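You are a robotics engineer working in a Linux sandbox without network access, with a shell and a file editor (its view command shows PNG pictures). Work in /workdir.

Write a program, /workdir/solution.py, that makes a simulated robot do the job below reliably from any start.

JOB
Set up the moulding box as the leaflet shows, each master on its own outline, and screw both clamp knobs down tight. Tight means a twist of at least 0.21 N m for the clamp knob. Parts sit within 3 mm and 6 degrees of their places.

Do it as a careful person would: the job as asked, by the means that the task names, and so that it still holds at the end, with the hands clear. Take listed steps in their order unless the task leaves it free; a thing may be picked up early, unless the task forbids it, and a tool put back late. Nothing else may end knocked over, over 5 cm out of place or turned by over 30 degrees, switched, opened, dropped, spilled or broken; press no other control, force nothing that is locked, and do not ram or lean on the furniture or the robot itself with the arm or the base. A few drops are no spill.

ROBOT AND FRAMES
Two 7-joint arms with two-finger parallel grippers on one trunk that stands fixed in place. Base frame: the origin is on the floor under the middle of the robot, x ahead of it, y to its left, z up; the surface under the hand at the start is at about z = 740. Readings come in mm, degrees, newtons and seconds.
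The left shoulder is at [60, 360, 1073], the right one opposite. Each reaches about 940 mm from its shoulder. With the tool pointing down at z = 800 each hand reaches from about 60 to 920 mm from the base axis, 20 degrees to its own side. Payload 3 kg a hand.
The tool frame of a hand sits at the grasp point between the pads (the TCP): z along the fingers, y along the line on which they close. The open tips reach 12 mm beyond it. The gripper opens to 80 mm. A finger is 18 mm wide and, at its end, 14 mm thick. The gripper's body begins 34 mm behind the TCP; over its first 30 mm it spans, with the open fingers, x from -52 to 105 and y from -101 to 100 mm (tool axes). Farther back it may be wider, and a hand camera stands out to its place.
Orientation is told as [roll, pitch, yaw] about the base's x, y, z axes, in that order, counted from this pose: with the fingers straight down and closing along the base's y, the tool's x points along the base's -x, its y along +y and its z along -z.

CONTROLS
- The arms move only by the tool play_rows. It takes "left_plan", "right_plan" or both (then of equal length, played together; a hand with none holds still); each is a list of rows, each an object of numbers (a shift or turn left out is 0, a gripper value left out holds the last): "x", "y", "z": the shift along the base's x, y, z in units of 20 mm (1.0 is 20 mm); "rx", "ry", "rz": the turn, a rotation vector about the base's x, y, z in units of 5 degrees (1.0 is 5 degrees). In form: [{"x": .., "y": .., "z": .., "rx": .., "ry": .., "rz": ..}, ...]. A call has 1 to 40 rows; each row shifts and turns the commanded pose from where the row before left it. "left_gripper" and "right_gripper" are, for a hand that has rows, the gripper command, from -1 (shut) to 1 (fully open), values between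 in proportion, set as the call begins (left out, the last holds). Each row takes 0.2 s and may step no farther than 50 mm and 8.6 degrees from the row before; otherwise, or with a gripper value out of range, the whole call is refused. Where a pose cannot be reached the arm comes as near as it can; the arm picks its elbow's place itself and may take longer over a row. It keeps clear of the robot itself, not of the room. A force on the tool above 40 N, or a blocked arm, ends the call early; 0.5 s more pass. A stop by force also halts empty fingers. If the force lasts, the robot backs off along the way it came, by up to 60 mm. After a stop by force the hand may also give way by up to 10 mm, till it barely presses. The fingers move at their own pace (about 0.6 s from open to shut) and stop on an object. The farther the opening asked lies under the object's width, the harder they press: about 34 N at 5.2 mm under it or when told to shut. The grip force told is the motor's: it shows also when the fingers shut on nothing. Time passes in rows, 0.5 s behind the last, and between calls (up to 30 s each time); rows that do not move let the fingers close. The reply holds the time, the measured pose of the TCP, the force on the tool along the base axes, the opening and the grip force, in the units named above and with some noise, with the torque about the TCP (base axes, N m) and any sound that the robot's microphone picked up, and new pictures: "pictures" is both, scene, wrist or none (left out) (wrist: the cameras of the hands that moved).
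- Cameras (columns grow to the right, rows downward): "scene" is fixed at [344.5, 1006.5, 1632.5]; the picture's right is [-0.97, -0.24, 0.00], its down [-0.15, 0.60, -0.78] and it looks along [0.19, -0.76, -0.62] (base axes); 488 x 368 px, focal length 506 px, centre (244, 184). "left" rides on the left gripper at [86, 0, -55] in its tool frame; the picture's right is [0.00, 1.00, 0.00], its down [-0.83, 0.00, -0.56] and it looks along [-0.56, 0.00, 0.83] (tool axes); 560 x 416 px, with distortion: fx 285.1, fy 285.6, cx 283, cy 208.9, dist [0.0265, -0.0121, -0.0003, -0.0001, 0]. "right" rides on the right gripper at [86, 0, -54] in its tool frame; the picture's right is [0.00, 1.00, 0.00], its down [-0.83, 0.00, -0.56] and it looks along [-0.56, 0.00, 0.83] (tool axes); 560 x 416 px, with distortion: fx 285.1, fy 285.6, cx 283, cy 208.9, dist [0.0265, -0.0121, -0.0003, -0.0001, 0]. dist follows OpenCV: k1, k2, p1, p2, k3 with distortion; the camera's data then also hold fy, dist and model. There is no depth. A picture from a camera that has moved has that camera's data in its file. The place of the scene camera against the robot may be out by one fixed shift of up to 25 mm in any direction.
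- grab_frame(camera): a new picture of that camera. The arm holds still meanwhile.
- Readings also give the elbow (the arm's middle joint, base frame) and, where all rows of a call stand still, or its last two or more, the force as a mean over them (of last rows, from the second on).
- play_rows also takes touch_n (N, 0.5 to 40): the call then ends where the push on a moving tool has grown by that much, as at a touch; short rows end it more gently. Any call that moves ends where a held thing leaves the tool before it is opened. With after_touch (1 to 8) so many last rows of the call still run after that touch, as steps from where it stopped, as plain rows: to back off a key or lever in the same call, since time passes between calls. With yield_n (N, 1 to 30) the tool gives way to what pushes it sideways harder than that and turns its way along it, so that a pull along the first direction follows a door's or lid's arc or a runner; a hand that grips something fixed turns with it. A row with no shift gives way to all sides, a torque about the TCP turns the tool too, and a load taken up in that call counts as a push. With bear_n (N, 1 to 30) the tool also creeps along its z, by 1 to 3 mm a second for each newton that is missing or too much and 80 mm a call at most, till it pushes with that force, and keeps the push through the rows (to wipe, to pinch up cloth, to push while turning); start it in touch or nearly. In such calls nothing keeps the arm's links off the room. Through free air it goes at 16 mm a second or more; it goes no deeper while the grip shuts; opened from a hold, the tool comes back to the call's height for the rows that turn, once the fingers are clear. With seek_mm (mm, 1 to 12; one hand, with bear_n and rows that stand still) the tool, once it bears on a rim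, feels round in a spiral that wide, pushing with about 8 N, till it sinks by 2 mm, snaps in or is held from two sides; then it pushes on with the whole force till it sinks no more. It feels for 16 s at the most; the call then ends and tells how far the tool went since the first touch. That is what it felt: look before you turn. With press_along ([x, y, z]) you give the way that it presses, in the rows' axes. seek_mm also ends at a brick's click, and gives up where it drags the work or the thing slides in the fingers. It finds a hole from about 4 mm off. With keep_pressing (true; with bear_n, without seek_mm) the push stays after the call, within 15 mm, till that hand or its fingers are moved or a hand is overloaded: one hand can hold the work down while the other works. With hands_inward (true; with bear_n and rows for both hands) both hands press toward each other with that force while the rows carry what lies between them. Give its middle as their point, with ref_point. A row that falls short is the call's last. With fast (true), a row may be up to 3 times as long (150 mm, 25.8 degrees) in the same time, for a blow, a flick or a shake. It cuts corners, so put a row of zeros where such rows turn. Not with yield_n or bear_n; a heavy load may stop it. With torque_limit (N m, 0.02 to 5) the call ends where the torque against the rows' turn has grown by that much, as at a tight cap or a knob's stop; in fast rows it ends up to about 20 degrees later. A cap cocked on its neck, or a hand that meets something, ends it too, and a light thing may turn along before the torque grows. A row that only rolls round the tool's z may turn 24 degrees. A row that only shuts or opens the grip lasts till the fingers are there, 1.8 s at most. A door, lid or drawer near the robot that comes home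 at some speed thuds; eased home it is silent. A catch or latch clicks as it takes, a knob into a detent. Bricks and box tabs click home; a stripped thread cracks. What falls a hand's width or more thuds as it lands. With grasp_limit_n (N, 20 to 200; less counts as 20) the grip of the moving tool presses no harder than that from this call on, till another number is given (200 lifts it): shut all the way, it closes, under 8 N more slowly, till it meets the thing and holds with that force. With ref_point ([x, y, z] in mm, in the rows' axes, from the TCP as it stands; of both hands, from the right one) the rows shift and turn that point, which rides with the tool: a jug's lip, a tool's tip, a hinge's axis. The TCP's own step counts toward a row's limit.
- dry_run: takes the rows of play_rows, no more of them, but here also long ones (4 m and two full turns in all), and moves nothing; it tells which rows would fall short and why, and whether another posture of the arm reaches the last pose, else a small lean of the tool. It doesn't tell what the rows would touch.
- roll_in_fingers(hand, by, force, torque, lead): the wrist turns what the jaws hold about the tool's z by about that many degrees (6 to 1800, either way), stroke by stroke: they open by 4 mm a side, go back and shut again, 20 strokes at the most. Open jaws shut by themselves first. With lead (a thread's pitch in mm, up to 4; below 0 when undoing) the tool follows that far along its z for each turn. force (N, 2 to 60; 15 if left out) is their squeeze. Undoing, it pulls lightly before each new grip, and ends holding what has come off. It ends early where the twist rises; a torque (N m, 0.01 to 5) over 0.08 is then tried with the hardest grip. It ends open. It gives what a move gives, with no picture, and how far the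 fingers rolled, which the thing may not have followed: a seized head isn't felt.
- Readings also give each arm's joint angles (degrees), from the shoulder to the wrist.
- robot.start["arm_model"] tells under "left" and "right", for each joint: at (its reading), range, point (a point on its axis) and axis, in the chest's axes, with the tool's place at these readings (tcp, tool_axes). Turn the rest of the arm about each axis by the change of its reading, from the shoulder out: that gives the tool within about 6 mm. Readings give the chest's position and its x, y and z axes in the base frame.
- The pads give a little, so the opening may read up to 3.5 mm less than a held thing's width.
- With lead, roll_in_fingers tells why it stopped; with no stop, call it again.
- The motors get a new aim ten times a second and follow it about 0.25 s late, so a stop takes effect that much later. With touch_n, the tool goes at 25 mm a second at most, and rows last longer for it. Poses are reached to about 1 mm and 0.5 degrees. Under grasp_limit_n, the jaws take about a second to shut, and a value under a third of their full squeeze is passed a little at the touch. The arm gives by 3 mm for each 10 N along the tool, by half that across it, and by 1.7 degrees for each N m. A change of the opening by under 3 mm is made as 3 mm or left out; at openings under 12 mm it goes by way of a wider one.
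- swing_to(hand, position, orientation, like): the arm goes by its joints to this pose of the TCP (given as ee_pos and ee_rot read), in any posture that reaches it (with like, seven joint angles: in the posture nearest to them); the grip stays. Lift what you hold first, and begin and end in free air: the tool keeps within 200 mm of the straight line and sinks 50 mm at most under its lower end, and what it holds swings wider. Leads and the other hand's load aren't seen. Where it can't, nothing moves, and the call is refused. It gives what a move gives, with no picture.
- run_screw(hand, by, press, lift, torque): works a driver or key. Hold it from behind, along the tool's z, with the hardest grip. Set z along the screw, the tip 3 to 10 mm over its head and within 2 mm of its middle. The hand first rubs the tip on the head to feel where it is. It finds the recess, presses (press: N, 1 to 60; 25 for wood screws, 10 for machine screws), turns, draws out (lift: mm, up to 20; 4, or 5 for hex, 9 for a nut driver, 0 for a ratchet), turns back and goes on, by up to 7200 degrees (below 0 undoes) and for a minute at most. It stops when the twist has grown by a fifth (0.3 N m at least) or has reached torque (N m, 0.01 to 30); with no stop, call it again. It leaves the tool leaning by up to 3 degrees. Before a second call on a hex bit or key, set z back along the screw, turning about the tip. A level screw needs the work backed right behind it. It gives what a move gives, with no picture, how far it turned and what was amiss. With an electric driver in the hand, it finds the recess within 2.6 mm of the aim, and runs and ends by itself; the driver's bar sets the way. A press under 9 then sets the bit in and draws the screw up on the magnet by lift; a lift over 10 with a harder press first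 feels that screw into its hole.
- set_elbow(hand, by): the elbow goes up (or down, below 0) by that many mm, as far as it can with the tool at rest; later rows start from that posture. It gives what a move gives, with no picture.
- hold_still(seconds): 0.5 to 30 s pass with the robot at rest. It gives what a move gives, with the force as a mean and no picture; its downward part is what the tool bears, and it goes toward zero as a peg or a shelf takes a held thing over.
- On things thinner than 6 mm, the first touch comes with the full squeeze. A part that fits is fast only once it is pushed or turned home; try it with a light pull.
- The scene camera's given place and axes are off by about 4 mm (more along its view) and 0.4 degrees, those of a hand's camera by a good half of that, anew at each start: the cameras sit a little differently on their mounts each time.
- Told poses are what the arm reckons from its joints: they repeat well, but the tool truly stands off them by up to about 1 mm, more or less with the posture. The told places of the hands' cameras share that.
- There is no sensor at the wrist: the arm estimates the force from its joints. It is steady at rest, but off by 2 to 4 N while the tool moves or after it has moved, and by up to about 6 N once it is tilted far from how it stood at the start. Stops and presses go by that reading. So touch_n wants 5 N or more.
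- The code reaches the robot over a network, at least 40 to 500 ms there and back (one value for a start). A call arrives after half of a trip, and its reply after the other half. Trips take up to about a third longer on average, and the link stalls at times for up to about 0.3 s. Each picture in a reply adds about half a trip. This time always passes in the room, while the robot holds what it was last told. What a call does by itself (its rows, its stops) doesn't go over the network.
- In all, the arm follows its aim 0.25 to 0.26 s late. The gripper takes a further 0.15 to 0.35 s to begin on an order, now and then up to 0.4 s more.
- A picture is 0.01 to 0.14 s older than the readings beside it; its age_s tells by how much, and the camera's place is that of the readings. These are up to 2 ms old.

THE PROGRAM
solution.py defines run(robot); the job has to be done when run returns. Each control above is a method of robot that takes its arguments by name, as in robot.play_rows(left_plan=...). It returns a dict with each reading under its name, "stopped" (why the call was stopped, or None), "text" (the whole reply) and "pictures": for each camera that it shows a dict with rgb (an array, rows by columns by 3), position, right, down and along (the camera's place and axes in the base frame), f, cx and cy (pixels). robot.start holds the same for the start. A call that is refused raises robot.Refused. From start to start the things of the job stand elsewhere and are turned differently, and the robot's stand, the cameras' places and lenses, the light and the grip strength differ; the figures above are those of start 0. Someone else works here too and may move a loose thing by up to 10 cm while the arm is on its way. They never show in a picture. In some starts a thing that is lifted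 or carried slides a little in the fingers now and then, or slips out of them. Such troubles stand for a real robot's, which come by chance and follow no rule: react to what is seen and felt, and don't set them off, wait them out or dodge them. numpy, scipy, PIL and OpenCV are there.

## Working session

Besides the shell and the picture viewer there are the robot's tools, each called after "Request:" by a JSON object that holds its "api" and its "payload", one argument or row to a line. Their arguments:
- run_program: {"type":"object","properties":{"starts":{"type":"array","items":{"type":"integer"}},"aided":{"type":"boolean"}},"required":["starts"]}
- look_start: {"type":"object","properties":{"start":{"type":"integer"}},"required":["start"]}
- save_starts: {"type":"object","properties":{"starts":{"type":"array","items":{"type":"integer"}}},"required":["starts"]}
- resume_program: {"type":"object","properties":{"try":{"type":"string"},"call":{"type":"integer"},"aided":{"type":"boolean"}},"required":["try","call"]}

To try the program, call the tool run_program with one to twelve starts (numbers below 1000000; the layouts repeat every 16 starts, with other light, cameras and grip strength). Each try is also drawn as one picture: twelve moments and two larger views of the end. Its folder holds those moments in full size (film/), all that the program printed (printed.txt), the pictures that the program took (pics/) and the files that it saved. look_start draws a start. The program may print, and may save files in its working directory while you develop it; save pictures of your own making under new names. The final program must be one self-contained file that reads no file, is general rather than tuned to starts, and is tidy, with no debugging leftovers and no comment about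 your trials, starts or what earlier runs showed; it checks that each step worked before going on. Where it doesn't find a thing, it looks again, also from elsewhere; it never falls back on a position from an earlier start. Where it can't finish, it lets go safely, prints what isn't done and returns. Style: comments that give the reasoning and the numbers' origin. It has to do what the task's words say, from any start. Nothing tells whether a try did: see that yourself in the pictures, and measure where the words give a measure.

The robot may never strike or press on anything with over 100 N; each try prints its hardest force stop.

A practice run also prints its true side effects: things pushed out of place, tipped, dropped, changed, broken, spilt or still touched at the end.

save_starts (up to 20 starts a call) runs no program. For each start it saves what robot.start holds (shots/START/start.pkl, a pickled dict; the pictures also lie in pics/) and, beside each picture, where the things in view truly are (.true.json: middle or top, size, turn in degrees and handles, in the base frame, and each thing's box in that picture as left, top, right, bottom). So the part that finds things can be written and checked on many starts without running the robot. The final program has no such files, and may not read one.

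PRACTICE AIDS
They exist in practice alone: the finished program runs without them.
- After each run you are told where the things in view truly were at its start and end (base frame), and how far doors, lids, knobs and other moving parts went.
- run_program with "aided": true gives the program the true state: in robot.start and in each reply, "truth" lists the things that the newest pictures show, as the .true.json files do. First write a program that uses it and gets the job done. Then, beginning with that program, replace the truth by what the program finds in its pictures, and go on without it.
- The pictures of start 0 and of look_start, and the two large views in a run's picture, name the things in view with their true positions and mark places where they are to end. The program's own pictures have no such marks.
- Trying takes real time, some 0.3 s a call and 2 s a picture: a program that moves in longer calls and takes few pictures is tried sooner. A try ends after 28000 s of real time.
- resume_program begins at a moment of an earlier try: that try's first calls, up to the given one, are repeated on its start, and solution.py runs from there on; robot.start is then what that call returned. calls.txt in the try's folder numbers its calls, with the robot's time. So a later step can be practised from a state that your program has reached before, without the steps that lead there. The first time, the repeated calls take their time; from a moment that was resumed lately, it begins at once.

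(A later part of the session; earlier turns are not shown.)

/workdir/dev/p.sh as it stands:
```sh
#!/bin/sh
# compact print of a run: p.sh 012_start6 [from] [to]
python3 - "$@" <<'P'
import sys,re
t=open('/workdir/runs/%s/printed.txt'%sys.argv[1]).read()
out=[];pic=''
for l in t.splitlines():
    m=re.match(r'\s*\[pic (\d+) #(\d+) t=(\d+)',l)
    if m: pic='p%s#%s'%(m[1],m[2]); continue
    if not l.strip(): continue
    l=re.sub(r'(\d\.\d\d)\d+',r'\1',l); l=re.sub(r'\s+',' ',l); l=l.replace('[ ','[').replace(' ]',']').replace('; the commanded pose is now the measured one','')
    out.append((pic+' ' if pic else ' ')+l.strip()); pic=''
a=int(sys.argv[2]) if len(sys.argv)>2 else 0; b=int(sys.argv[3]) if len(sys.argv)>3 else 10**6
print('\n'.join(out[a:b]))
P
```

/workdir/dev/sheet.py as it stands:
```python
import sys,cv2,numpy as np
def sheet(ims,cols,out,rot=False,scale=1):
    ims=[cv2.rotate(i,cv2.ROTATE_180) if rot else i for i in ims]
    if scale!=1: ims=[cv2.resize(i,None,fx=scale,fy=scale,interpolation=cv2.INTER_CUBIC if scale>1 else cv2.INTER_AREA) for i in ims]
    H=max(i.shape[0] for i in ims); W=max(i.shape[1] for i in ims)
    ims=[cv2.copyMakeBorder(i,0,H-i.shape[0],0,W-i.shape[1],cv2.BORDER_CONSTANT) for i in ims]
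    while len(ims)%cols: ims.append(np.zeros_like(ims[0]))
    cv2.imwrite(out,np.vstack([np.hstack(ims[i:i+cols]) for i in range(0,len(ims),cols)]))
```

```bash
cd /workdir; cat src/f_scene*
```

```text
# ---------------------------------------------------------------- what is where

FOUND = 0.4  # right poses score 0.55 and more, wrong ones under 0.35
STILL_THERE = 0.55  # right poses are sharp by 0.7 and more, bare wood by under 0.45
PUSH = 110  # the task warns that someone may move a loose thing by 100 mm


class Seat(Thing):
    """A part's place in the board's frame. entry: from how high over it the part is guided."""

    def __init__(self, shape, pose, entry):
        super().__init__(shape, pose)
        self.entry, self.filled, self.checked = entry, False, False
        self.tight, self.turned = shape is not KNOB, 0.0


def leaflet_steps():
    """The seats, step by step in the leaflet's order."""
    ends = (np.eye(4), turn(z=180))
    return (
        [Seat(shape, shift(x, 0, BOARD_TOP), 5) for shape, x in zip(MASTERS, KEY_X.values())],
        [Seat(LONG_WALL, end @ shift(0, LONG_GROOVE_Y, GROOVE_FLOOR), 6) for end in ends],
        [Seat(END_WALL, end @ shift(END_GROOVE_X, 0, GROOVE_FLOOR) @ turn(z=90), WALL_HEIGHT)
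         for end in ends],
        [Seat(STRAP, end @ shift(STUD_X - STRAP_HOLE_X, 0, HEEL_TOP), STUD_TOP - HEEL_TOP)
         for end in ends],
        [Seat(KNOB, end @ shift(STUD_X, 0, KNOB_LOOSE), STUD_TOP - KNOB_LOOSE) for end in ends])


def overlap(a, b):
    """Whether the middle of either thing lies within the other."""
    return any(box_distance(moved(invert(one.pose), [other.middle]), one.shape.bounds[None]) < 3
               for one, other in ((a, b), (b, a)))


class Scene:
    """What is known of the table, and the ways of looking at it."""

    def __init__(self, robot):
        self.link = Link(robot)
        self.arms = [Arm(self.link, hand) for hand in ("left", "right")]
        self.steps = leaflet_steps()
        self.seats = list(itertools.chain(*self.steps))
        self.board = self.leaflet = None  # their poses
        self.table = None  # its outline
        self.surveyed = False
        self.board_seen = True  # whether the last picture of the board had it where it was
        self.loose = []  # the parts that lie about, where they were last seen
        self.lost = []  # things that are no longer there, where they were last known to be
        # Each new look over the table is taken from a little elsewhere.
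        self.outlooks = itertools.cycle([(0, 0), (-40, 30), (25, -30)])

    def on_board(self, but=None):
        things = [Thing(POSTS, np.eye(4))] + [seat for seat in self.seats if seat.filled]
        return [thing.carried(self.board) for thing in things if thing is not but]

    def kit(self, but=None):
        """The board and the parts that are known. Only these can hide one another."""
        things = [thing for thing in self.loose if thing is not but]
        if self.board is not None:
            things += [Thing(BOARD, self.board), *self.on_board(but)]
        return things

    def things(self, but=None):
        return self.kit(but) + ([] if self.leaflet is None else [Thing(LEAFLET, self.leaflet)])

    def missing(self):
        """The shapes of the parts whose whereabouts are not known."""
        shapes = [seat.shape for seat in self.seats if not seat.filled]
        for thing in self.loose + [arm.load for arm in self.arms if arm.load]:
            shapes.remove(thing.shape)
        return shapes

    def travel(self, arm, goal):
        """Take a hand to a pose by a free way, with the other hand out of the way."""
        other = self.arms[arm is self.arms[0]]
        if goal is not arm.home and max(apart(other.pose, other.home)) > 10:
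            self.travel(other, other.home)
        for _ in range(2):
            arm.raise_elbow()
            if arm.move(*Room(self.things()).route(arm, goal), step=30 if arm.load else 42):
                return
            if self.link.readings["stopped"]:
                break
        arm.shunned.append(goal)
        raise Trouble(f"the {arm.hand} hand did not get where it was sent")

    def overview(self):
        """Two pictures from each hand that cover the table, from over the leaflet's 265 mm."""
        views, (ahead, yaw) = [], next(self.outlooks)
        for arm in self.arms:
            arm.grip(80)
            for x in (660, 430):
                goal = tool_pose((x + ahead, 70 + 310 * arm.side, TABLE + 280), yaw)
                if self.leaflet is None:
                    arm.move(goal)
                else:
                    self.travel(arm, goal)
                views.append(arm.view(self.things()))
        return views

    def views_round(self, spot, height, arm=None):
        """Pictures of a spot from three sides, from as near to this height as the hand gets."""
        arm = arm or min(self.arms, key=lambda arm: length(arm.shoulder - spot))
        room, bearing, views = Room(self.things()), arm.bearing(spot), []
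        if not arm.load:
            arm.grip(80)
        for yaw in (bearing - 75, bearing, bearing + 75):
            # So far behind the spot, the camera has it in the middle of the picture.
            over = spot + moved(turn(z=yaw), (45 - 0.48 * height, 0, height))
            goals = (tool_pose(over + moved(turn(z=bearing), (-back, 0, up)), yaw)
                     for back in range(0, 300, 25) for up in (0, 35, 70))
            for goal in goals:
                if (arm.reaches(goal) and arm.posture(goal).slack > 15
                        and room.clearance(arm, goal, arm.opening, arm.load) > 20):
                    self.travel(arm, goal)
                    views.append(arm.view(self.things()))
                    break
        if not views:
            raise Trouble("there is no place to look from")
        return views

    def fit_board(self, views, pose, spreads, reaches):
        """Fit the board together with the parts seen to be on it, which hide much of it."""
        filled = [seat for seat in self.seats if seat.filled]
        riders = [seat for seat in filled if seat.checked and seat.shape is not KNOB]
        among = [Thing(POSTS, pose), *self.loose]
        among += [seat.carried(pose) for seat in filled if seat not in riders]
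        among += [arm.load.carried(view.tool) for arm in self.arms if arm.load for view in views]
        return fit(views, Thing(BOARD, pose), among, spreads, reaches=reaches, riders=riders)

    def find_board(self, views):
        clears = [view.clear_of([]) for view in views]
        poses = footprint_peaks(views, clears, BOARD, self.table, 4, 3)
        if self.board is not None:  # pushed aside, it still lies the same way round
            poses = [pose @ turn(z=180 * (apart(pose, self.board)[1] > 90)) for pose in poses]
        found = best_of(self.fit_board(views, pose, ON_A_FLAT, (10, 6, 4, 3, 2)) for pose in poses)
        print("  find board", found.pose[:3, 3].round(1), round(heading(found.pose), 1), np.round(found[1:], 2))  # DEBUG
        if found.score < FOUND / 2:  # low, as the cameras may not be calibrated yet
            raise Trouble("the board is not to be seen")
        self.board = found.pose

    def calibrate(self, arm, far_views):
        """Find the camera's true place on the hand, from the board seen from several sides.

        Only from near do the outlines tell for sure which way round the board lies.
        """
        views = self.views_round(self.board[:3, 3], 175, arm) + far_views
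        model, among, results = [Thing(BOARD, np.eye(4))], self.on_board(), []
        for board in (self.board, self.board @ turn(z=180)):
            def arrange(unknowns, view):
                return (shift(*unknowns[:2]) @ board @ turn(z=unknowns[2]),
                        view.camera @ nudge(unknowns[3:]))

            # The task puts the mount's error at 2 to 3 mm and 0.25 degrees.
            unknowns = align(views, model, among, arrange,
                             (9, 9, 9, 3, 3, 4, 0.3, 0.3, 0.3), (8, 5, 3, 2, 2))
            pose, fix = arrange(unknowns, views[0])[0], nudge(unknowns[3:])
            fixed = [view.seen_from(view.camera @ fix) for view in views]
            results.append((judge(fixed, model, pose, among), fix, fixed))
            print("  calibrate", arm.hand, unknowns.round(2), np.round(results[-1][0][1:], 2))  # DEBUG
        found, arm.fix, views = max(results, key=lambda result: result[0].score)
        if found.score < FOUND:
            raise Trouble("the board is not to be seen from near")
        self.board = found.pose
        return views

    def look_round(self):
        """Find the table, the board, the leaflet and the parts that stand upright."""
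        self.board = self.leaflet = None
        for arm in self.arms:
            arm.fix = np.eye(4)
        views = self.overview()
        self.table = find_table(views)
        self.find_board(views)
        self.leaflet = find_leaflet(views, Thing(BOARD, self.board))
        views = self.calibrate(self.arms[1], views[2:]) + self.calibrate(self.arms[0], views[:2])
        # What is found first no longer confuses the search for what stands behind it.
        for least in (0.75, FOUND):
            fits = [(shape, found) for shape in dict.fromkeys(self.missing())
                    for found in self.upright_fits(views, shape, self.table, 6)]
            for shape, found in sorted(fits, key=lambda entry: -entry[1].score):
                thing = Thing(shape, found.pose)
                if (found.score > least and shape in self.missing()
                        and not any(overlap(thing, other) for other in self.loose)):
                    self.loose.append(thing)
                    print("  found", least, shape.name, thing.middle.round(1), round(heading(thing.pose), 1), np.round(found[1:], 2))  # DEBUG
        self.surveyed = True

    def clears_for(self, views, shape, height):
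        """Masks for a search: without the like-coloured things, and what may hide the part."""
        things = self.things()
        alike = [thing for thing in things if thing.shape.colour in (shape.colour, "paper")]
        return [view.clear_of(alike) * view.clear_of(things, height) for view in views]

    def upright_fits(self, views, shape, region, count):
        """Fits at the likeliest places for a part that stands upright on the table."""
        clears, among = self.clears_for(views, shape, TABLE + shape.middle[2]), self.kit()
        guesses = [Thing(shape, pose)
                   for pose in footprint_peaks(views, clears, shape, region, 2, count)]
        return [fit(best_views(views, guess, among), guess, among) for guess in guesses]

    def round_about(self, thing, reach):
        """The part of the table within so far of a thing."""
        x, y, reach = *thing.middle[:2], reach + thing.shape.radius
        return np.clip(rectangle(x - reach, x + reach, y - reach, y + reach),
                       self.table.min(0) - 20, self.table.max(0) + 20)

    def find_again(self, views, thing):
        """Where a close picture has a part that was known to be here."""
        standing = stands(thing)
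        spreads = ON_A_FLAT if standing else (6, 6, 0.5, 1, 1, 6)
        found = best_of((fit(views, thing, self.kit(), spreads, reaches=reaches)
                         for reaches in ((4, 3, 2, 2), (10, 6, 4, 3, 2, 2))), "sharp")
        if standing and found.sharp < 0.9:  # a wall that was pushed lengthwise still fits fairly
            other = best_of(self.upright_fits(views, thing.shape, self.round_about(thing, PUSH), 2))
            if other.sharp > found.sharp + 0.06 and other.score > 0.6:
                return other
        return found

    def tumbled_fits(self, views, shape, spot):
        """Fits for a part that lies at this spot in whichever way, and flat on the table."""
        among = self.kit()
        views = best_views(views, Thing(shape, shift(*spot - shape.middle)), among)
        found = any_pose(views, self.clears_for(views, shape, spot[2]), shape, spot, among)
        return [found, fit(views, Thing(shape, at_rest(shape, found.pose)), among)]

    def support(self, thing):
        """How far a part hangs over the table or the nearest thing that could bear it."""
        if from_edge(self.table, thing.middle) < -20:
            return np.inf
        return min(abs(thing.corners[:, 2].min() - TABLE), Room(self.things()).gap_to(thing))

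    def search(self, views, shape, region):
        """Look closely at the likeliest spots in these pictures. Tells whether the part was there."""
        spots = []
        for height in (TABLE, TABLE + BOARD_TOP + 1, TABLE + HEEL_TOP + 1):
            for spot in colour_spots(views, self.clears_for(views, shape, height), shape, region, 2):
                if all(length(spot - other) > shape.radius for other in spots):
                    spots.append(spot)
        fits = self.upright_fits(views, shape, region, 3)
        for spot in spots:
            fits += self.tumbled_fits(views, shape, spot)
        guesses = []
        for found in sorted(fits, key=lambda found: -found.score - found.sharp):
            guess = Thing(shape, found.pose)
            if found.score > FOUND / 3 and self.support(guess) < 15 and all(
                    length(guess.middle - other.middle) > shape.radius / 2 for other in guesses):
                guesses.append(guess)
                print("  guess", shape.name, guess.middle.round(), "tilt", round(tilt(guess.pose)), np.round(found[1:], 2))  # DEBUG
        return any(self.examine(guess, self.views_round(guess.middle, 80 + shape.radius))
                   for guess in guesses[:3])

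    def examine(self, guess, views):
        """Find in close pictures how a part lies that is about there, and note it."""
        shape, among, room = guess.shape, self.kit(), Room(self.things())

        def worth(found):
            """Where it touches nothing else, a part can only lie flat on the table."""
            thing = Thing(shape, found.pose)
            flat = np.allclose(thing.pose, at_rest(shape, thing.pose), atol=0.05)
            likely = 1 if flat else 0.92 if room.gap_to(thing) < 4 else 0.5
            return found.score * right_side_up(views, thing) * likely

        fits = self.upright_fits(views, shape, self.round_about(guess, shape.radius), 1)
        fits += self.tumbled_fits(views, shape, guess.middle)
        fits += [fit(views, guess, among, ANY_WAY),
                 fit(views, Thing(shape, at_rest(shape, guess.pose)), among)]
        fits += [fit(views, seat.carried(self.board), among, ANY_WAY) for seat in self.seats
                 if seat.shape is shape and not seat.filled
                 and length(seat.carried(self.board).middle - guess.middle) < shape.radius]
        for one in sorted(fits, key=worth)[-3:]:  # DEBUG
            print("    ", moved(one.pose, shape.middle).round(1), "tilt", round(tilt(one.pose)), np.round(one[1:], 2), round(worth(one), 2))  # DEBUG
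        found = max(fits, key=worth)
        thing = Thing(shape, found.pose)
        if shape is STRAP and tilt(thing.pose) > 90:  # its two faces are alike
            thing.pose = thing.pose @ about(shape.middle, turn(x=180))
        print("  examined", shape.name, thing.middle.round(1), "tilt", round(tilt(thing.pose)), round(heading(thing.pose)), np.round(found[1:], 2), "support %.1f" % self.support(thing))  # DEBUG
        if (found.score < FOUND / 2 or found.sharp < STILL_THERE or self.support(thing) > 5
                or any(overlap(thing, other) for other in self.loose)):
            return False
        for seat in self.seats:
            if seat.shape is shape and not seat.filled and self.is_home(seat, thing.pose):
                seat.filled = seat.checked = True
                return True
        self.loose.append(thing)
        return True

    def is_home(self, seat, pose):
        """Whether a part at this pose is in its seat, by the task's 3 mm and 6 degrees."""
        want = seat.carried(self.board)
        off = Thing(seat.shape, pose).middle - want.middle
        if seat.shape is KNOB:  # it may be turned any way, and be anywhere on the thread
            return length(off[:2]) < 3 and abs(off[2]) < 9 and tilt(pose) < 6
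        if seat.shape in WALLS and abs(pose[2, 0]) * np.ptp(seat.shape.bounds[0]) > 2.5:
            return False  # one end is on the rim of its groove, which is 5 mm deep
        return length(off) < 3 and min(
            apart(pose, want.pose @ twin)[1] for twin in seat.shape.twins) < 6

    def find_lost(self):
        """Search for a lost part, first round where it was last."""
        thing = self.lost.pop()
        if thing.shape in self.missing():
            views = self.views_round(np.r_[thing.middle[:2], TABLE], 230)
            if not self.search(views, thing.shape, self.round_about(thing, PUSH)):
                self.find_missing()

    def find_missing(self):
        """Search all over the table for each part that is missing."""
        views = self.overview() + self.views_round(self.board[:3, 3], 230)
        for shape in self.missing():
            self.search(views, shape, self.table)
```

```bash
cd /workdir; cat src/g_job* src/z_main*; cat dev/tail.py; cat dev/mktail.py; cat dev/v.py
```

```text
# ---------------------------------------------------------------- the job

PITCH = 1.25  # of the studs' M8 thread
THREAD = 6 * 360  # the turn from where a knob rests on the thread to where it meets the strap
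TWIST = 0.3  # N m: the 0.21 asked for, and a margin for the arm's estimate of it
PATIENCE = 16  # moves and mishaps that one part may take
AWKWARD = 20  # from this cost of a plan on, it may pay to set the part down and take it anew
# Spreads in the tool's axes for a part that has stayed put in the fingers, and one that has slid.
HELD_FIRM = (1.5, 1, 0.7, 0.5, 0.7, 2)
HELD_SLID = (3, 0.7, 5, 0.7, 6, 2)
BOARD_NUDGED = (3, 3, 0.5, 0.01, 0.01, 1)


class Job(Scene):
    """The handling of the parts."""

    def take(self, thing, plan):
        """Pick a part up. Tells whether it was done; if the part has shifted, it is not."""
        arm, grasp, shape = plan.arm, plan.grasp, thing.shape
        opening = grasp.width + WIDER_TO_TAKE
        self.travel(arm, shift(z=HOVER) @ thing.pose @ grasp.pose)
        arm.grip(opening)
        views = [arm.view(self.things())]
        self.loose.remove(thing)
        found = self.find_again(views, thing)
        print("take", shape.name, arm.hand, "cost", round(plan.cost, 1), "lean", round(180 - tilt(thing.pose @ grasp.pose)), (found.pose[:3, 3] - thing.pose[:3, 3]).round(1), turn_between(thing.pose, found.pose).round(1), np.round(found[1:], 2))  # DEBUG
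        there = found.sharp > STILL_THERE and found.score > FOUND / 2
        if there:
            shifted = np.greater(apart(found.pose, thing.pose), (8, 8)).any()
            thing.pose = found.pose
            if shifted:
                self.loose.append(thing)
                return False
        at = thing.pose @ grasp.pose
        try:
            if not there:
                raise Trouble(f"the {shape.name} is no longer where it was")
            arm.move(shift(z=35) @ at, step=12)
            if arm.feel(at) > 2.5:
                arm.shunned.append(at)
                raise Trouble(f"the fingers met something at the {shape.name}")
            arm.grip(0)
            print("  width", arm.opening, "for", round(grasp.width, 1), arm.reading("grasp_force"), (arm.pose[:3, 3] - at[:3, 3]).round(1))  # DEBUG
            if not -4 < arm.opening - grasp.width < 3:
                arm.shunned.append(at)
                arm.grip(max(opening, arm.opening + WIDER_TO_LEAVE))
                raise Trouble(f"the fingers did not close on the {shape.name} as they should")
        except Trouble:
            self.lost.append(thing)
            arm.rise(HOVER)
            raise
        # The pads have drawn the part to the middle between them.
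        held = invert(arm.pose) @ thing.pose
        arm.load = Load(shape, shift(y=-(held @ grasp.pose)[1, 3]) @ held, stands(thing))
        arm.rise(30, step=10)
        return True

    def look_at_load(self, arm, view):
        """See how the part sits in the fingers now. Tells whether it has slid."""
        def fit_from(slide, spreads, reaches):
            held = arm.load.carried(view.tool @ slide)
            return fit([view], held, self.kit(), spreads, view.tool, reaches)

        firm = best_of((fit_from(shift(x), HELD_FIRM, (8, 5, 3, 2, 2)) for x in (0, -1.5, 1.5)), "sharp")
        slid = best_of((fit_from(slide, HELD_SLID, (12, 8, 5, 3, 2, 2))
                        for slide in (np.eye(4), shift(z=5), turn(y=8), turn(y=-8))), "sharp")
        for name, one in (("firm", firm), ("slid", slid)):  # DEBUG
            change = invert(view.tool) @ one.pose  # DEBUG
            print("  ", name, (moved(change, arm.load.shape.middle) - arm.load.middle).round(1), turn_between(arm.load.pose, change).round(1), np.round(one[1:], 2), arm.opening)  # DEBUG
        found = slid if slid.sharp > firm.sharp + 0.12 else firm
        return invert(view.tool) @ found.pose, found is slid

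    def look_at_board(self, view):
        """The board as this picture has it, which shares the picture's errors with the load."""
        # Its many parallel edges may be mistaken for each other, so a few starts are tried.
        found = best_of((self.fit_board([view], upright(self.board) @ shift(x), BOARD_NUDGED,
                                        (8, 5, 3, 2, 2)) for x in (0, -3, 3)), "sharp")
        print("   board", (found.pose[:3, 3] - self.board[:3, 3]).round(2), turn_between(self.board, found.pose).round(2), np.round(found[1:], 2))  # DEBUG
        if found.sharp < STILL_THERE:
            self.board_seen = False
            raise Trouble("the board is no longer where it was")
        self.board = found.pose

    def lower_into(self, arm, seat, place):
        """Bring the held part down into a place on the board. Tells whether it went in."""
        def aim(height):
            return shift(z=height) @ self.board @ place @ invert(held)

        # A first look from over the studs, a second from as low as they hide nothing.
        held, over_studs = arm.load.pose, STUD_TOP + 6 + sag(seat.shape) - place[2, 3]
        for height in (max(over_studs, seat.entry + 30), max(seat.entry + 12, 42)):
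            self.travel(arm, aim(height))
            view = arm.view(self.things())
            held, has_slid = self.look_at_load(arm, view)
            if has_slid:
                arm.load.pose, arm.load.sure = held, False
            self.look_at_board(view)
            if has_slid and not (arm.reaches(aim(0)) and Room(self.things()).clearance(
                    arm, aim(1), arm.opening + WIDER_TO_LEAVE) > 0):
                raise Trouble(f"the {seat.shape.name} sits askew in the fingers")
        arm.move(aim(seat.entry + 12), step=12)
        arm.move(aim(seat.entry + 4), step=3)
        # The arm tells heights to 0.4 mm, the pictures only to 1.5. What misses its key,
        # groove or stud stays 5 mm high, and a wall with one end on the rim half of that.
        down = (upright(self.board) @ place @ invert(arm.load.taken))[2, 3]
        arm.feel(aim(min(0, down - aim(0)[2, 3]) - 5))
        print("   stopped", (arm.pose[:3, 3] - aim(0)[:3, 3]).round(2), "high %.1f" % (arm.pose[2, 3] - down))  # DEBUG
        along = (self.board @ place)[:3, 0]
        for slide in (0, 3.5, -7, 0) if seat.shape in WALLS else (0, 0):
            if arm.pose[2, 3] > down + 0.9:
                arm.rub(slide * along)
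                print("   RUB", slide, (arm.pose[:3, 3] - aim(0)[:3, 3]).round(2), "high %.1f" % (arm.pose[2, 3] - down), self.link.readings["stopped"])  # DEBUG
        return arm.pose[2, 3] < max(down + 1.5, 0 if arm.load.sure else aim(3)[2, 3])

    def put_in(self, arm, seat, goal):
        """Seat the held part, let go of it and see that it is in."""
        place = invert(self.board) @ goal
        if not any(self.lower_into(arm, seat, place) for _ in range(2)):
            raise Trouble(f"the {seat.shape.name} does not go in")
        arm.load, seat.filled, seat.pose = None, True, place
        arm.grip(arm.opening + WIDER_TO_LEAVE + 1)
        arm.rise(HOVER)
        view = arm.view(self.things())
        self.look_at_board(view)
        seat.checked = self.sits([view], seat)

    def sits(self, views, seat):
        """Whether these pictures show a seat's part in it."""
        want = seat.carried(self.board)
        yaws = (0, 20, 40) if seat.shape is KNOB else (0,)
        found = best_of((fit(views, Thing(seat.shape, want.pose @ turn(z=yaw)), self.kit(but=seat),
                             (2, 2, 1.5, 1.5, 1.5, 10 if seat.shape is KNOB else 3))
                         for yaw in yaws), "sharp")
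        print("   placed", seat.shape.name, (moved(found.pose, seat.shape.middle) - want.middle).round(2), (want.pose[:3, :3].T @ turn_between(want.pose, found.pose)).round(1), np.round(found[1:], 2))  # DEBUG
        return found.sharp > STILL_THERE - 0.1 and self.is_home(seat, found.pose)

    def inspect(self, seats, arm=None):
        """Look at the board from three sides. Tells whether these seats' parts are in place."""
        alone = len(seats) == 1 and self.board_seen
        spot = seats[0].carried(self.board).middle if alone else self.board[:3, 3]
        views = self.views_round(spot, 70 + seats[0].shape.radius if alone else 210, arm)
        found = self.fit_board(views, upright(self.board), ON_A_FLAT, (10, 6, 4, 3, 2))
        if found.sharp > STILL_THERE:
            self.board, self.board_seen = found.pose, True
        else:
            self.board_seen = False
            self.find_board(views)
            return False
        # What is out of place may hide the parts under it, so those are judged another time.
        for seat in reversed(seats):
            seat.checked = self.sits(views, seat)
            if not seat.checked:
                seat.filled = False
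                self.lost.append(seat.carried(self.board))
                raise Trouble(f"the {seat.shape.name} is not in its place")
        return True

    def set_down(self, arm, goal):
        """Stand the held part on the table at this pose."""
        shape = arm.load.shape
        self.travel(arm, shift(z=40) @ goal @ invert(arm.load.pose))
        arm.load.pose = self.look_at_load(arm, arm.view(self.things()))[0]
        at = goal @ invert(arm.load.pose)
        arm.move(shift(z=max(20, TABLE + 20 - lowest(at, arm.opening))) @ at, step=8)
        arm.feel(shift(z=-20) @ at)
        thing, arm.load = arm.load.carried(arm.pose), None
        print("  set down", shape.name, thing.middle.round(1), (arm.pose[:3, 3] - at[:3, 3]).round(1), "tilt", round(tilt(thing.pose)))  # DEBUG
        self.loose.append(thing)
        arm.grip(arm.opening + WIDER_TO_TAKE)
        arm.rise(max(HOVER, thing.corners[:, 2].max() + 25 - lowest(arm.pose, arm.opening)))
        if tilt(thing.pose) < 4:
            thing.pose = upright(thing.pose)
            return
        views = self.views_round(thing.middle, 80 + shape.radius)
        self.loose.remove(thing)
        if not self.examine(thing, views):
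            self.lost.append(thing)
            raise Trouble(f"the {shape.name} did not stay where it was set down")

    def put_aside(self, arm):
        """Set down, as it is and anywhere, a part that could not be seated."""
        room, grasp = Room(self.things()), Grasp(invert(arm.load.pose), arm.opening, 0)
        now = arm.load.carried(arm.pose)
        for up in [UP] * bool(tilt(now.pose) < 30) + [now.pose[2, :3]]:
            plan = resting_plan(room, self.table, arm, now, grasp, up, now.middle)
            if plan:
                return self.set_down(arm, plan.goal)
        raise Trouble(f"there is no place for the {now.shape.name}")

    def tighten(self, seat):
        """Screw down a knob that sits on its stud."""
        ways = ways_to_seat(Room(self.things(but=seat)), self.arms, KNOB, self.board @ seat.pose,
                            WIDER_TO_TAKE)
        if not ways:
            raise NotFound("no hand can turn the clamp knob")
        _, arm, grasp, goal = ways[0]
        seat.pose = invert(self.board) @ goal
        self.travel(arm, shift(z=HOVER) @ goal @ grasp.pose)
        arm.grip(grasp.width + WIDER_TO_TAKE)
        self.look_at_board(arm.view(self.things()))
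        at = self.board @ seat.pose @ grasp.pose
        arm.move(shift(z=30) @ at, step=12)
        if arm.feel(at) > 2.5:
            arm.rise(HOVER)
            raise Trouble("the fingers met something at the clamp knob")
        # Two turns to spare; with more, the fingers would follow the thread down into the strap.
        turned, stop = 0.0, ""
        while turned < THREAD + 720 - 6 and not stop:
            reply = self.link.call("roll_in_fingers", hand=arm.hand, force=20, torque=TWIST,
                                   by=min(1800, THREAD + 720 - turned), lead=PITCH)
            turned, stop = turned + max(abs(reply["fingers rolled"]), 6), reply["stopped"] or ""
            print("   rolled", reply["fingers rolled"], (arm.pose[:3, 3] - at[:3, 3]).round(2), reply["stopped"])  # DEBUG
        seat.turned += turned
        seat.pose[2, 3] = max(KNOB_TIGHT, KNOB_LOOSE - seat.turned * PITCH / 360)
        arm.rise(HOVER)
        if "torque asked" not in stop or seat.turned < THREAD / 2:
            seat.checked = False
            raise Trouble("the clamp knob did not come tight")
        seat.pose[2, 3], seat.tight = KNOB_TIGHT, True

    def fill_one(self, seats):
        """Seat one part of this step, or else bring one nearer to that."""
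        def at_hand():
            return [thing for thing in self.loose if any(thing.shape is seat.shape for seat in seats)]

        if not at_hand():
            self.find_missing()
            if not at_hand():
                raise NotFound(f"the {seats[0].shape.name} is not to be found")
            return
        # What has fallen on the board is in the way of the others.
        plate = Room([Thing(BOARD, self.board)])
        parts = [thing for thing in at_hand() if plate.gap_to(thing) < 4] or at_hand()
        rooms = {thing: Room(self.things(but=thing)) for thing in parts}
        ways = {(thing, seat): ways_to_seat(room, self.arms, seat.shape, self.board @ seat.pose)
                for thing, room in rooms.items() for seat in seats if seat.shape is thing.shape}
        plans = {(thing, seat): seating_plan(rooms[thing], thing, ways[thing, seat])
                 for thing, seat in ways}

        def cost_with_twin(pair):
            twin = [cost_of(plan) for (thing, seat), plan in plans.items()
                    if thing is not pair[0] and seat is not pair[1] and thing.shape is pair[0].shape]
            return cost_of(plans[pair]) + 0.9 * min([*twin, 2 * AWKWARD])

        thing, seat = min(plans, key=cost_with_twin)
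        plan = plans[thing, seat]
        if cost_of(plan) > AWKWARD:
            for part, room in rooms.items():
                onward = [way for pair in ways if pair[0] is part for way in ways[pair]]
                detour = turning_plan(room, self.arms, part, self.table, sorted(onward, key=cost_of))
                print("  detour", part.shape.name, round(cost_of(detour), 1), "direct", round(cost_of(plan), 1))  # DEBUG
                if cost_of(detour) < cost_of(plan):
                    thing, seat, plan = part, None, detour
                    break
        if not plan:
            self.loose.remove(parts[0])
            self.lost.append(parts[0])  # perhaps it lies otherwise than it seemed to
            raise NotFound(f"no hand can get at the {parts[0].shape.name}")
        if self.take(thing, plan):
            if seat:
                self.put_in(plan.arm, seat, plan.goal)
            else:
                self.set_down(plan.arm, plan.goal)

    def undone(self):
        return [seat for seat in self.seats if not (seat.filled and seat.tight)]

    def advance(self):
        """Do the next thing that is to be done. Tells whether all is done and seen to be."""
        holder = next((arm for arm in self.arms if arm.load), None)
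        step = next((step for step in self.steps if set(step) & set(self.undone())), [])
        filled = [seat for seat in self.seats if seat.filled]
        unchecked = [seat for seat in filled if not seat.checked]
        unscrewed = [seat for seat in step if seat.filled and not seat.tight]
        if not self.surveyed:
            self.look_round()
        elif not self.board_seen:
            self.inspect([] if holder else filled, holder)
        elif holder:
            self.put_aside(holder)
        elif self.lost:
            self.find_lost()
        elif unchecked:
            self.inspect(unchecked)
        elif unscrewed:
            self.tighten(unscrewed[0])
        elif step:
            self.fill_one([seat for seat in step if not seat.filled])
        else:
            return self.inspect(self.seats)
        return False

    def clear_away(self):
        """Set down what a hand still holds, and take both hands clear of the work."""
        for arm in self.arms:
            try:
                if arm.load:
                    self.put_aside(arm)
                self.travel(arm, arm.home)
            except Trouble as trouble:
                print(f"Trouble: {trouble}.")

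    def do(self):
        fewest, patience, done = len(self.seats), PATIENCE, False
        while not done and patience > 0:
            patience -= 1
            try:
                done = self.advance()
            except Trouble as trouble:
                print(f"Trouble: {trouble}.")
                if isinstance(trouble, Dropped):
                    self.lost.append(trouble.thing)
                if isinstance(trouble, NotFound):
                    patience -= PATIENCE // 4
            if len(self.undone()) < fewest:
                fewest, patience = len(self.undone()), PATIENCE
        self.clear_away()
        for seat in self.undone():
            print(f"Not done: one {seat.shape.name} is not {'tight' if seat.filled else 'in place'}.")
def run(robot):
    Job(robot).do()
def run(robot):
    import pickle, time, traceback
    np.set_printoptions(suppress=True, linewidth=200, legacy="1.25")
    log = []
    plain = Arm.view
    def view(self, things):
        v = plain(self, things)
        picture = self.link.readings["pictures"][self.hand]
        import sys
        entry = dict(picture); entry["rgb"] = cv2.imencode(".png", picture["rgb"])[1]
        log.append(dict(pic=entry, hand=self.hand, camera=v.camera, tool=v.tool, opening=self.opening, fix=self.fix, by=sys._getframe(1).f_code.co_name,
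                        load=self.load and (self.load.shape.name, self.load.pose.copy()), board=job.board, leaflet=job.leaflet, t=self.link.readings["t"],
                        placed=[(t.shape.name, t.pose) for t in job.seats if t.filled], loose=[(t.shape.name, t.pose) for t in job.loose], truth=self.link.readings.get("truth")))
        print("      [pic %d #%d t=%.0f]" % (len(log) - 1, count[0], self.link.readings["t"]))
        return v
    Arm.view = view
    calls = open("replies.txt", "w")
    plain_call = Link.call
    count = [0]
    def call(self, control, **arguments):
        count[0] += 1
        brief = {k: (len(v) if k.endswith("_plan") else v) for k, v in arguments.items()}
        calls.write(f"#{count[0]} {control} {brief}\n"); calls.flush()
        reply = plain_call(self, control, **arguments)
        if control != "grab_frame":
            h = arguments.get("hand") or ("left" if "left_plan" in arguments else "right")
            o = "right" if h == "left" else "left"
            calls.write("    " + " | ".join(l for l in reply["text"].splitlines() if not l.startswith((o + "_", "chest", "truth")) and "elbow" not in l)[:900] + "\n"); calls.flush()
        return reply
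    Link.call = call
    job = Job(robot)
    t0 = time.time()
    try:
        job.do()
    finally:
        pickle.dump(log, open("log.pkl", "wb"))
        print("\n" * 3 + " " * 1500 + "real %.0f cpu %.0f" % (time.time() - t0, time.process_time()))
# dev tail with deliberate drops by layout:  mktail.py "{0:[('long wall','topple')],...}"
from v import *
boards={s:[t for t in truth(s) if t['name']=='moulding board'][0]['centre'][:2] for s in range(16)}
s=open('tail.py').read()
hook='''    BOARDS = %r
    PLAN = %s
    plain_lower = Job.lower_into
    todo = []
    rng = np.random.default_rng(int(robot.start["pictures"]["left"]["rgb"].sum()))
    def lower_into(self, arm, seat, place):
        if not todo:
            layout = min(BOARDS, key=lambda k: length(self.board[:2, 3] - BOARDS[k]))
            todo.extend([None] + PLAN.get(layout, []))
        for entry in todo[1:]:
            if entry[0] in seat.shape.name:
                if entry[1] == "skip":
                    todo.remove(entry); break
                todo.remove(entry)
                now = arm.load.carried(arm.pose)
                if entry[1] == "topple":
                    room = Room(self.things())
                    side = max((-1, 1), key=lambda side: room.gap_to(Thing(now.shape, shift(z=-30) @ now.pose @ shift(y=-side * 35))))
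                    arm.move(about(arm.pose[:3, 3], spin(side * 22 * now.pose[:3, 0])) @ arm.pose)
                elif entry[1] == "tumble":
                    arm.move(shift(z=35) @ arm.pose @ turn(y=35 * np.sign(arm.pose[0, 0])))
                else:
                    off = shift(*rng.uniform(-30, 30, 2)) if len(entry) < 3 else shift(*entry[2])
                    self.travel(arm, shift(z=STUD_TOP + 12 - place[2, 3]) @ self.board @ off @ place @ turn(z=rng.uniform(-15, 15)) @ invert(arm.load.pose))
                print("SABOTAGE", entry)
                load, arm.load = arm.load, None
                arm.grip(80); arm.grip(0)
                arm.load = load
                raise Dropped(arm)
        return plain_lower(self, arm, seat, place)
    Job.lower_into = lower_into
    job = Job(robot)
'''%(boards,sys.argv[1])
open('tail2.py','w').write(s.replace("    job = Job(robot)\n",hook))
import sys,pickle,json,time; sys.path.insert(0,'/workdir'); sys.path.insert(0,'/workdir/dev')
from solution import *
from sheet import sheet
def told(p):
    u,_,v=np.linalg.svd(np.array([p['right'],p['down'],p['along']]).T); T=np.eye(4); T[:3,:3]=u@v; T[:3,3]=p['position']; return T
DOWN_=np.diag([-1.,1,-1,1])
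def mkview(p,ee=None,w=80,fix=np.eye(4)):
    if ee is None: ee=p['ee']
    T=np.eye(4); T[:3,3]=ee[0]; T[:3,:3]=ee[1]
    return View(p,told(p)@fix,T,w,[])
def startviews(s):
    d=pickle.load(open(f'/workdir/shots/{s}/start.pkl','rb'))
    return [mkview(d['pictures'][h],(d[h+'_ee_pos'],(turn(*d[h+'_ee_rot'])@DOWN_)[:3,:3])) for h in('left','right')]
def truth(s):
    T={}
    for c in ['scene','left','right']:
        for t in json.load(open(f'/workdir/shots/{s}/pics/000_{c}.true.json'))['things']: T[(t['name'],tuple(t['centre']))]=t
    return list(T.values())
BY={s.name:s for s in (*MASTERS,LONG_WALL,END_WALL,STRAP,KNOB)}; BY['moulding board']=BOARD
def true_pose(t):
    s=BY[t['name']]; return shift(*t['centre'][:2],t['foot_top_z'][0])@turn(z=t['yaw'])@shift(*-s.middle[:2])
def draw(view,items,scale=1,crop=None,clear=None):
    im=cv2.resize(view.image.astype(np.uint8)[:,:,::-1],None,fx=scale,fy=scale,interpolation=cv2.INTER_CUBIC)
    if clear is not None: im[cv2.resize(clear,None,fx=scale,fy=scale)<.5]//=2
    for shape,pose in items:
        pts=contour(view,shape,pose)[0]
        pts=np.vstack([pts]+[m[0] for m in shape.marks])
        for u in (view.pixels(moved(pose,pts))+.5)*scale:
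            if 0<=u[0]<im.shape[1] and 0<=u[1]<im.shape[0]: im[int(u[1]),int(u[0])]=(0,255,0)
    if crop is not None:
        c=((view.pixels(crop[0])+.5)*scale).astype(int); w=int(crop[1]*scale); im=cv2.copyMakeBorder(im,w,w,w,w,0); c=np.clip(c,0,[im.shape[1]-2*w,im.shape[0]-2*w]); im=im[c[1]:c[1]+2*w,c[0]:c[0]+2*w]
    return im
def show(T): return '[%.1f %.1f %.1f] rpy [%.1f %.1f %.1f]'%(*T[:3,3],*Rotation.from_matrix(T[:3,:3]).as_euler('xyz',degrees=True))
import glob
def load(run):
    r,_,st=str(run).partition('_')
    d=glob.glob(f'/workdir/runs/{int(r):03d}_start{st or "*"}')[0]
    L=pickle.load(open(d+'/log.pkl','rb'))
    for e in L:
        e['pic']['rgb']=cv2.imdecode(e['pic']['rgb'],1)
    return L
def lview(e,fix=None):
    cam=e['camera'] if fix is None else e['camera']@invert(e['fix'])@fix
    return View(e['pic'],cam,e['tool'],e['opening'])
def ltruth(L):
    T={}
    for e in L:
        tr=e['truth']
        if tr is None: continue
        for t in tr: T[(t['name'],tuple(t['centre']))]=t
    return list(T.values())
class FakeRobot:
    def __init__(s,n): s.start=pickle.load(open(f'/workdir/shots/{n}/start.pkl','rb'))
    class Refused(Exception): pass
def ljob(e,n):
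    j=Job(FakeRobot(n)); j.board=e['board']; j.leaflet=e['leaflet']
    j.loose=[Thing(BY[a],p) for a,p in e['loose']]
    for a,p in e['placed']:
        st=min((st for st in j.seats if st.shape is BY[a]),key=lambda st:length(st.pose[:3,3]-p[:3,3])); st.filled=True; st.pose=p
    return j
def lthings(e,load_=True):
    th=[Thing(BY[a],p) for a,p in e['loose']]
    if e['board'] is not None: th+=[Thing(BOARD,e['board']),Thing(POSTS,e['board'])]+[Thing(BY[a],e['board']@p) for a,p in e['placed']]
    if load_ and e['load']: th+=[Thing(BY[e['load'][0]],e['tool']@e['load'][1])]
    return th
def lview(e,fix=None):
    cam=e['camera'] if fix is None else e['camera']@invert(e['fix'])@fix
    return View(e['pic'],cam,e['tool'],e['opening'],lthings(e)+([Thing(LEAFLET,e['leaflet'])] if e['leaflet'] is not None else []))
```

```bash
cd /workdir; dev/p.sh 014_start210 0 60 | cut -c1-220; echo ------; dev/p.sh 014_start208 | grep -n -A70 SABOTAGE | cut -c1-200
```

```text
p3#10 find board [702.6 78.9 740.] -90.6 [0.43 0.32 4664.67]
p6#19 calibrate right [-4.64 1.38 0.62 2.53 -0.93 -1.33 -0.14 -0.03 0.17] [0.85 0.68 10868.14]
 calibrate right [-4.64 1.22 0.59 2.67 -0.75 -1.46 -0.11 -0.06 0.19] [0.73 0.56 10898.51]
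p9#29 calibrate left [0.4 0.23 0. -1.11 -2.44 -4.01 0.07 0.07 0.27] [0.85 0.67 10947.33]
 calibrate left [0.5 0.26 0.01 -0.46 -1.93 -4.23 0.15 -0.01 0.26] [0.73 0.55 10913.05]
 found 0.75 clamp strap [505.3 172.1 745.] -144.1 [0.97 0.97 818.03]
 found 0.75 clamp knob [822.1 -104.8 748.5] -5.5 [0.96 0.95 534.1]
 found 0.75 clamp knob [543.9 -44.8 748.5] 28.1 [0.94 0.93 758.81]
 found 0.75 clamp strap [548.8 -303.4 745.] -115.5 [0.92 0.92 278.32]
 found 0.75 butterfly master [542.1 47.4 748.] -38.3 [0.86 0.84 777.82]
 found 0.75 end wall [580.6 282.5 762.] 70.5 [0.95 0.83 1109.85]
 found 0.75 frog master [597.4 -129.1 748.2] 73.1 [0.89 0.82 350.37]
 found 0.75 heart master [809.4 87. 748.8] 178.8 [0.82 0.8 706.36]
 found 0.75 long wall [652.4 410.4 762.] 87.3 [0.93 0.76 522.32]
 found 0.4 end wall [478.8 378. 762.] 89.7 [0.91 0.74 302.43]
 found 0.4 long wall [708. 424. 762.] 87.8 [0.93 0.59 596.99]
p10#33 take butterfly master left cost 6.2 lean 0 [0.6 -0. 0.] [-0. -0. 0.3] [0.83 0.79 385.06]
 width 27.8 for 28.8 45.1 [0.2 -0.1 -1.]
p11#39 firm [-0.3 -0.2 0.] [-0. 0.7 2.6] [0.83 0.83 223.78] 27.8
 slid [0.9 -0.1 -0.9] [0. 2.4 2.5] [0.89 0.89 225.89] 27.8
 board [-0.06 -0.19 -0.26] [-0. 0. 0.2] [0.85 0.69 2446.82]
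p12#42 firm [1.9 -0.7 0.] [0.1 0.3 0.6] [0.74 0.74 243.32] 27.2
 slid [4.2 -0.6 -1.7] [0.1 2.7 0.7] [0.87 0.87 248.62] 27.2
 board [0.37 -0.04 0.65] [0. -0. -0.23] [0.66 0.59 2516.48]
 Trouble: the butterfly master sits askew in the fingers.
 Trouble: there is no place for the butterfly master.
 Trouble: there is no place for the butterfly master.
 Trouble: there is no place for the butterfly master.
 Trouble: there is no place for the butterfly master.
 Trouble: there is no place for the butterfly master.
 Trouble: there is no place for the butterfly master.
 Trouble: there is no place for the butterfly master.
 Trouble: there is no place for the butterfly master.
 Trouble: there is no place for the butterfly master.
 Trouble: there is no place for the butterfly master.
 Trouble: there is no place for the butterfly master.
 Trouble: there is no place for the butterfly master.
 Trouble: there is no place for the butterfly master.
 Trouble: there is no place for the butterfly master.
 Trouble: there is no place for the butterfly master.
 Not done: one frog master is not in place.
 Not done: one heart master is not in place.
 Not done: one butterfly master is not in place.
 Not done: one long wall is not in place.
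 Not done: one long wall is not in place.
 Not done: one end wall is not in place.
 Not done: one end wall is not in place.
 Not done: one clamp strap is not in place.
 Not done: one clamp strap is not in place.
 Not done: one clamp knob is not in place.
 Not done: one clamp knob is not in place.
 real 274 cpu 83
------
55: SABOTAGE ('long wall', 'topple')
56- Trouble: the long wall slipped out of the fingers.
57-p26#111 guess long wall [689. 317. 745.] tilt 90 [0.86 0.86 1929.91]
58-p29#119 [689.4 317.8 747.7] tilt 78 [0.83 0.83 2227.57] 0.41
59- [688.9 317.6 745.] tilt 90 [0.82 0.82 2217.] 0.82
60- [688.9 317.6 745.] tilt 90 [0.82 0.82 2216.19] 0.82
61- examined long wall [688.9 317.6 745.] tilt 90 92 [0.82 0.82 2216.19] support 0.0
62-p30#123 take long wall left cost 3.1 lean 0 [0.3 -0.5 -0.] [-0. 0. -0.1] [0.94 0.91 796.49]
63- width 9.9 for 10.0 43.3 [0.1 0.4 -0.8]
64- Trouble: the long wall slipped out of the fingers.
65-p33#134 guess long wall [797. 221. 762.] tilt 0 [0.98 0.97 1680.4]
66- guess long wall [643. 54. 848.] tilt 94 [0.77 0.71 133.39]
67- guess long wall [1029. 300. 848.] tilt 88 [0.41 0.35 599.84]
68-p36#141 [797.1 220.7 762.] tilt 0 [0.97 0.96 1808.78] 0.96
69- [797.1 220.7 762.] tilt 0 [0.97 0.96 1808.81] 0.96
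70- [797.1 220.7 762.] tilt 0 [0.97 0.96 1808.54] 0.96
71- examined long wall [797.1 220.7 762.] tilt 0 85 [0.97 0.96 1808.54] support 0.0
72-p37#144 take long wall left cost 3.1 lean 0 [-0. 0.6 -0.] [0. -0. -0.1] [0.94 0.92 805.53]
73- width 9.9 for 10.0 43.0 [-0.4 -0.8 -1.2]
74-p38#151 firm [-1.3 -0.3 0.5] [0.4 -0.8 -0.3] [0.68 0.3 608.06] 9.9
75- slid [0.4 -0.6 3.4] [0. 0.5 -0.] [0.71 0.31 636.38] 9.9
76- board [-0.4 -0.56 -0.61] [-0. -0. 0.3] [0.94 0.77 2207.75]
77-p39#154 firm [0.6 -0.4 2.1] [-0.2 -0.1 -0.1] [0.73 0.56 646.23] 9.9
78- slid [0.4 -0.5 3.5] [-0. 0.5 -0.1] [0.78 0.59 630.23] 9.9
79- board [0.35 -0.04 0.11] [0. -0. 0.23] [0.82 0.65 2624.49]
80- stopped [0.39 0.02 -0.13] high 2.1
81- RUB 0 [-1.51 3.02 -2.43] high -0.2 stopped in row 5 (left hand): it sank and bears again, or is held from two sides
82-p40#161 board [-0.9 1.22 0.09] [0. 0. -0.16] [0.85 0.67 2489.53]
83- placed long wall [-0.53 0.67 1.07] [0. -0.4 -0.] [0.94 0.93 774.75]
84- detour long wall 37.1 direct inf
85-p41#165 take long wall left cost 37.1 lean 30 [0.1 0.3 -0.1] [-0. 0.7 -0.1] [0.88 0.64 901.28]
86- width 43.2 for 44.0 42.9 [-0.5 0.3 0.3]
87-p42#171 firm [0.4 0.3 0.] [-0.5 0.1 -0.2] [0.85 0.75 375.3] 43.2
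88- slid [0.4 0.3 -0.] [-0.5 0.1 -0.1] [0.85 0.75 376.41] 43.2
89- set down long wall [780.4 55.8 845.4] [0.4 -0.3 0.4] tilt 90
90-p45#182 [779.5 55.2 845.] tilt 90 [0.89 0.8 1567.69] 0.8
91- [779.5 55.2 845.] tilt 90 [0.89 0.8 1567.13] 0.8
92- [779.4 55.1 845.] tilt 90 [0.89 0.8 1544.59] 0.8
93- examined long wall [779.4 55.1 845.] tilt 90 27 [0.89 0.8 1544.59] support 0.0
94- detour long wall 23.3 direct inf
95-p46#185 take long wall left cost 23.3 lean 40 [0. 0.2 0.4] [-0.4 -0.1 -0.3] [0.82 0. 589.85]
96- Trouble: the long wall is no longer where it was.
97-p49#194 guess long wall [780. 55. 845.] tilt 90 [0.85 0.7 2443.89]
98- guess long wall [663. -23. 762.] tilt 0 [0.52 0.43 561.45]
99- guess long wall [673. 42. 762.] tilt 0 [0.37 0.31 896.01]
100-p52#202 [779.5 55. 845.2] tilt 90 [0.89 0.8 1548.9] 0.4
101- [779.6 55. 845.] tilt 90 [0.89 0.8 1539.72] 0.8
102- [779.6 55. 845.] tilt 90 [0.89 0.8 1539.02] 0.8
103- examined long wall [779.6 55. 845.] tilt 90 30 [0.89 0.8 1539.02] support 0.0
104- detour long wall 23.3 direct inf
105-p53#205 take long wall left cost 23.3 lean 40 [0.1 0.3 0.3] [-0.4 -0.1 0.] [0.78 0. 580.1]
106- Trouble: the long wall is no longer where it was.
107-p56#214 guess long wall [780. 56. 845.] tilt 90 [0.83 0.68 2344.63]
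108- guess long wall [662. -26. 762.] tilt 0 [0.54 0.45 571.06]
109- guess long wall [673. 43. 762.] tilt 0 [0.38 0.32 905.25]
110-p59#221 [779.3 54.9 845.2] tilt 90 [0.89 0.8 1571.18] 0.4
111- [779.4 54.9 845.] tilt 90 [0.89 0.8 1554.27] 0.8
112- [779.4 54.9 845.] tilt 90 [0.89 0.8 1552.69] 0.8
113- examined long wall [779.4 54.9 845.] tilt 90 -152 [0.89 0.8 1552.69] support 0.0
114- detour long wall 23.3 direct inf
115-p60#224 take long wall left cost 23.3 lean 40 [0.2 -0.2 0.3] [-0.4 0.1 -0.5] [0.81 0. 591.2]
116- Trouble: the long wall is no longer where it was.
117-p63#233 guess long wall [780. 55. 845.] tilt 90 [0.7 0.59 2424.25]
118- guess long wall [662. -27. 762.] tilt 0 [0.47 0.38 566.66]
119- guess long wall [673. 42. 762.] tilt 0 [0.34 0.27 884.75]
120-p66#240 [779.2 55. 845.3] tilt 90 [0.88 0.79 1635.35] 0.39
121- [779.3 55. 845.] tilt 90 [0.81 0.73 1555.06] 0.73
122- [779.3 55. 845.] tilt 90 [0.88 0.78 1568.56] 0.78
123- examined long wall [779.3 55. 845.] tilt 90 -151 [0.88 0.78 1568.56] support 0.0
124- detour long wall 23.3 direct inf
125-p67#243 take long wall left cost 23.3 lean 40 [-0.3 0.6 0.4] [-0.3 0. -0.3] [0.77 0. 582.32]
```

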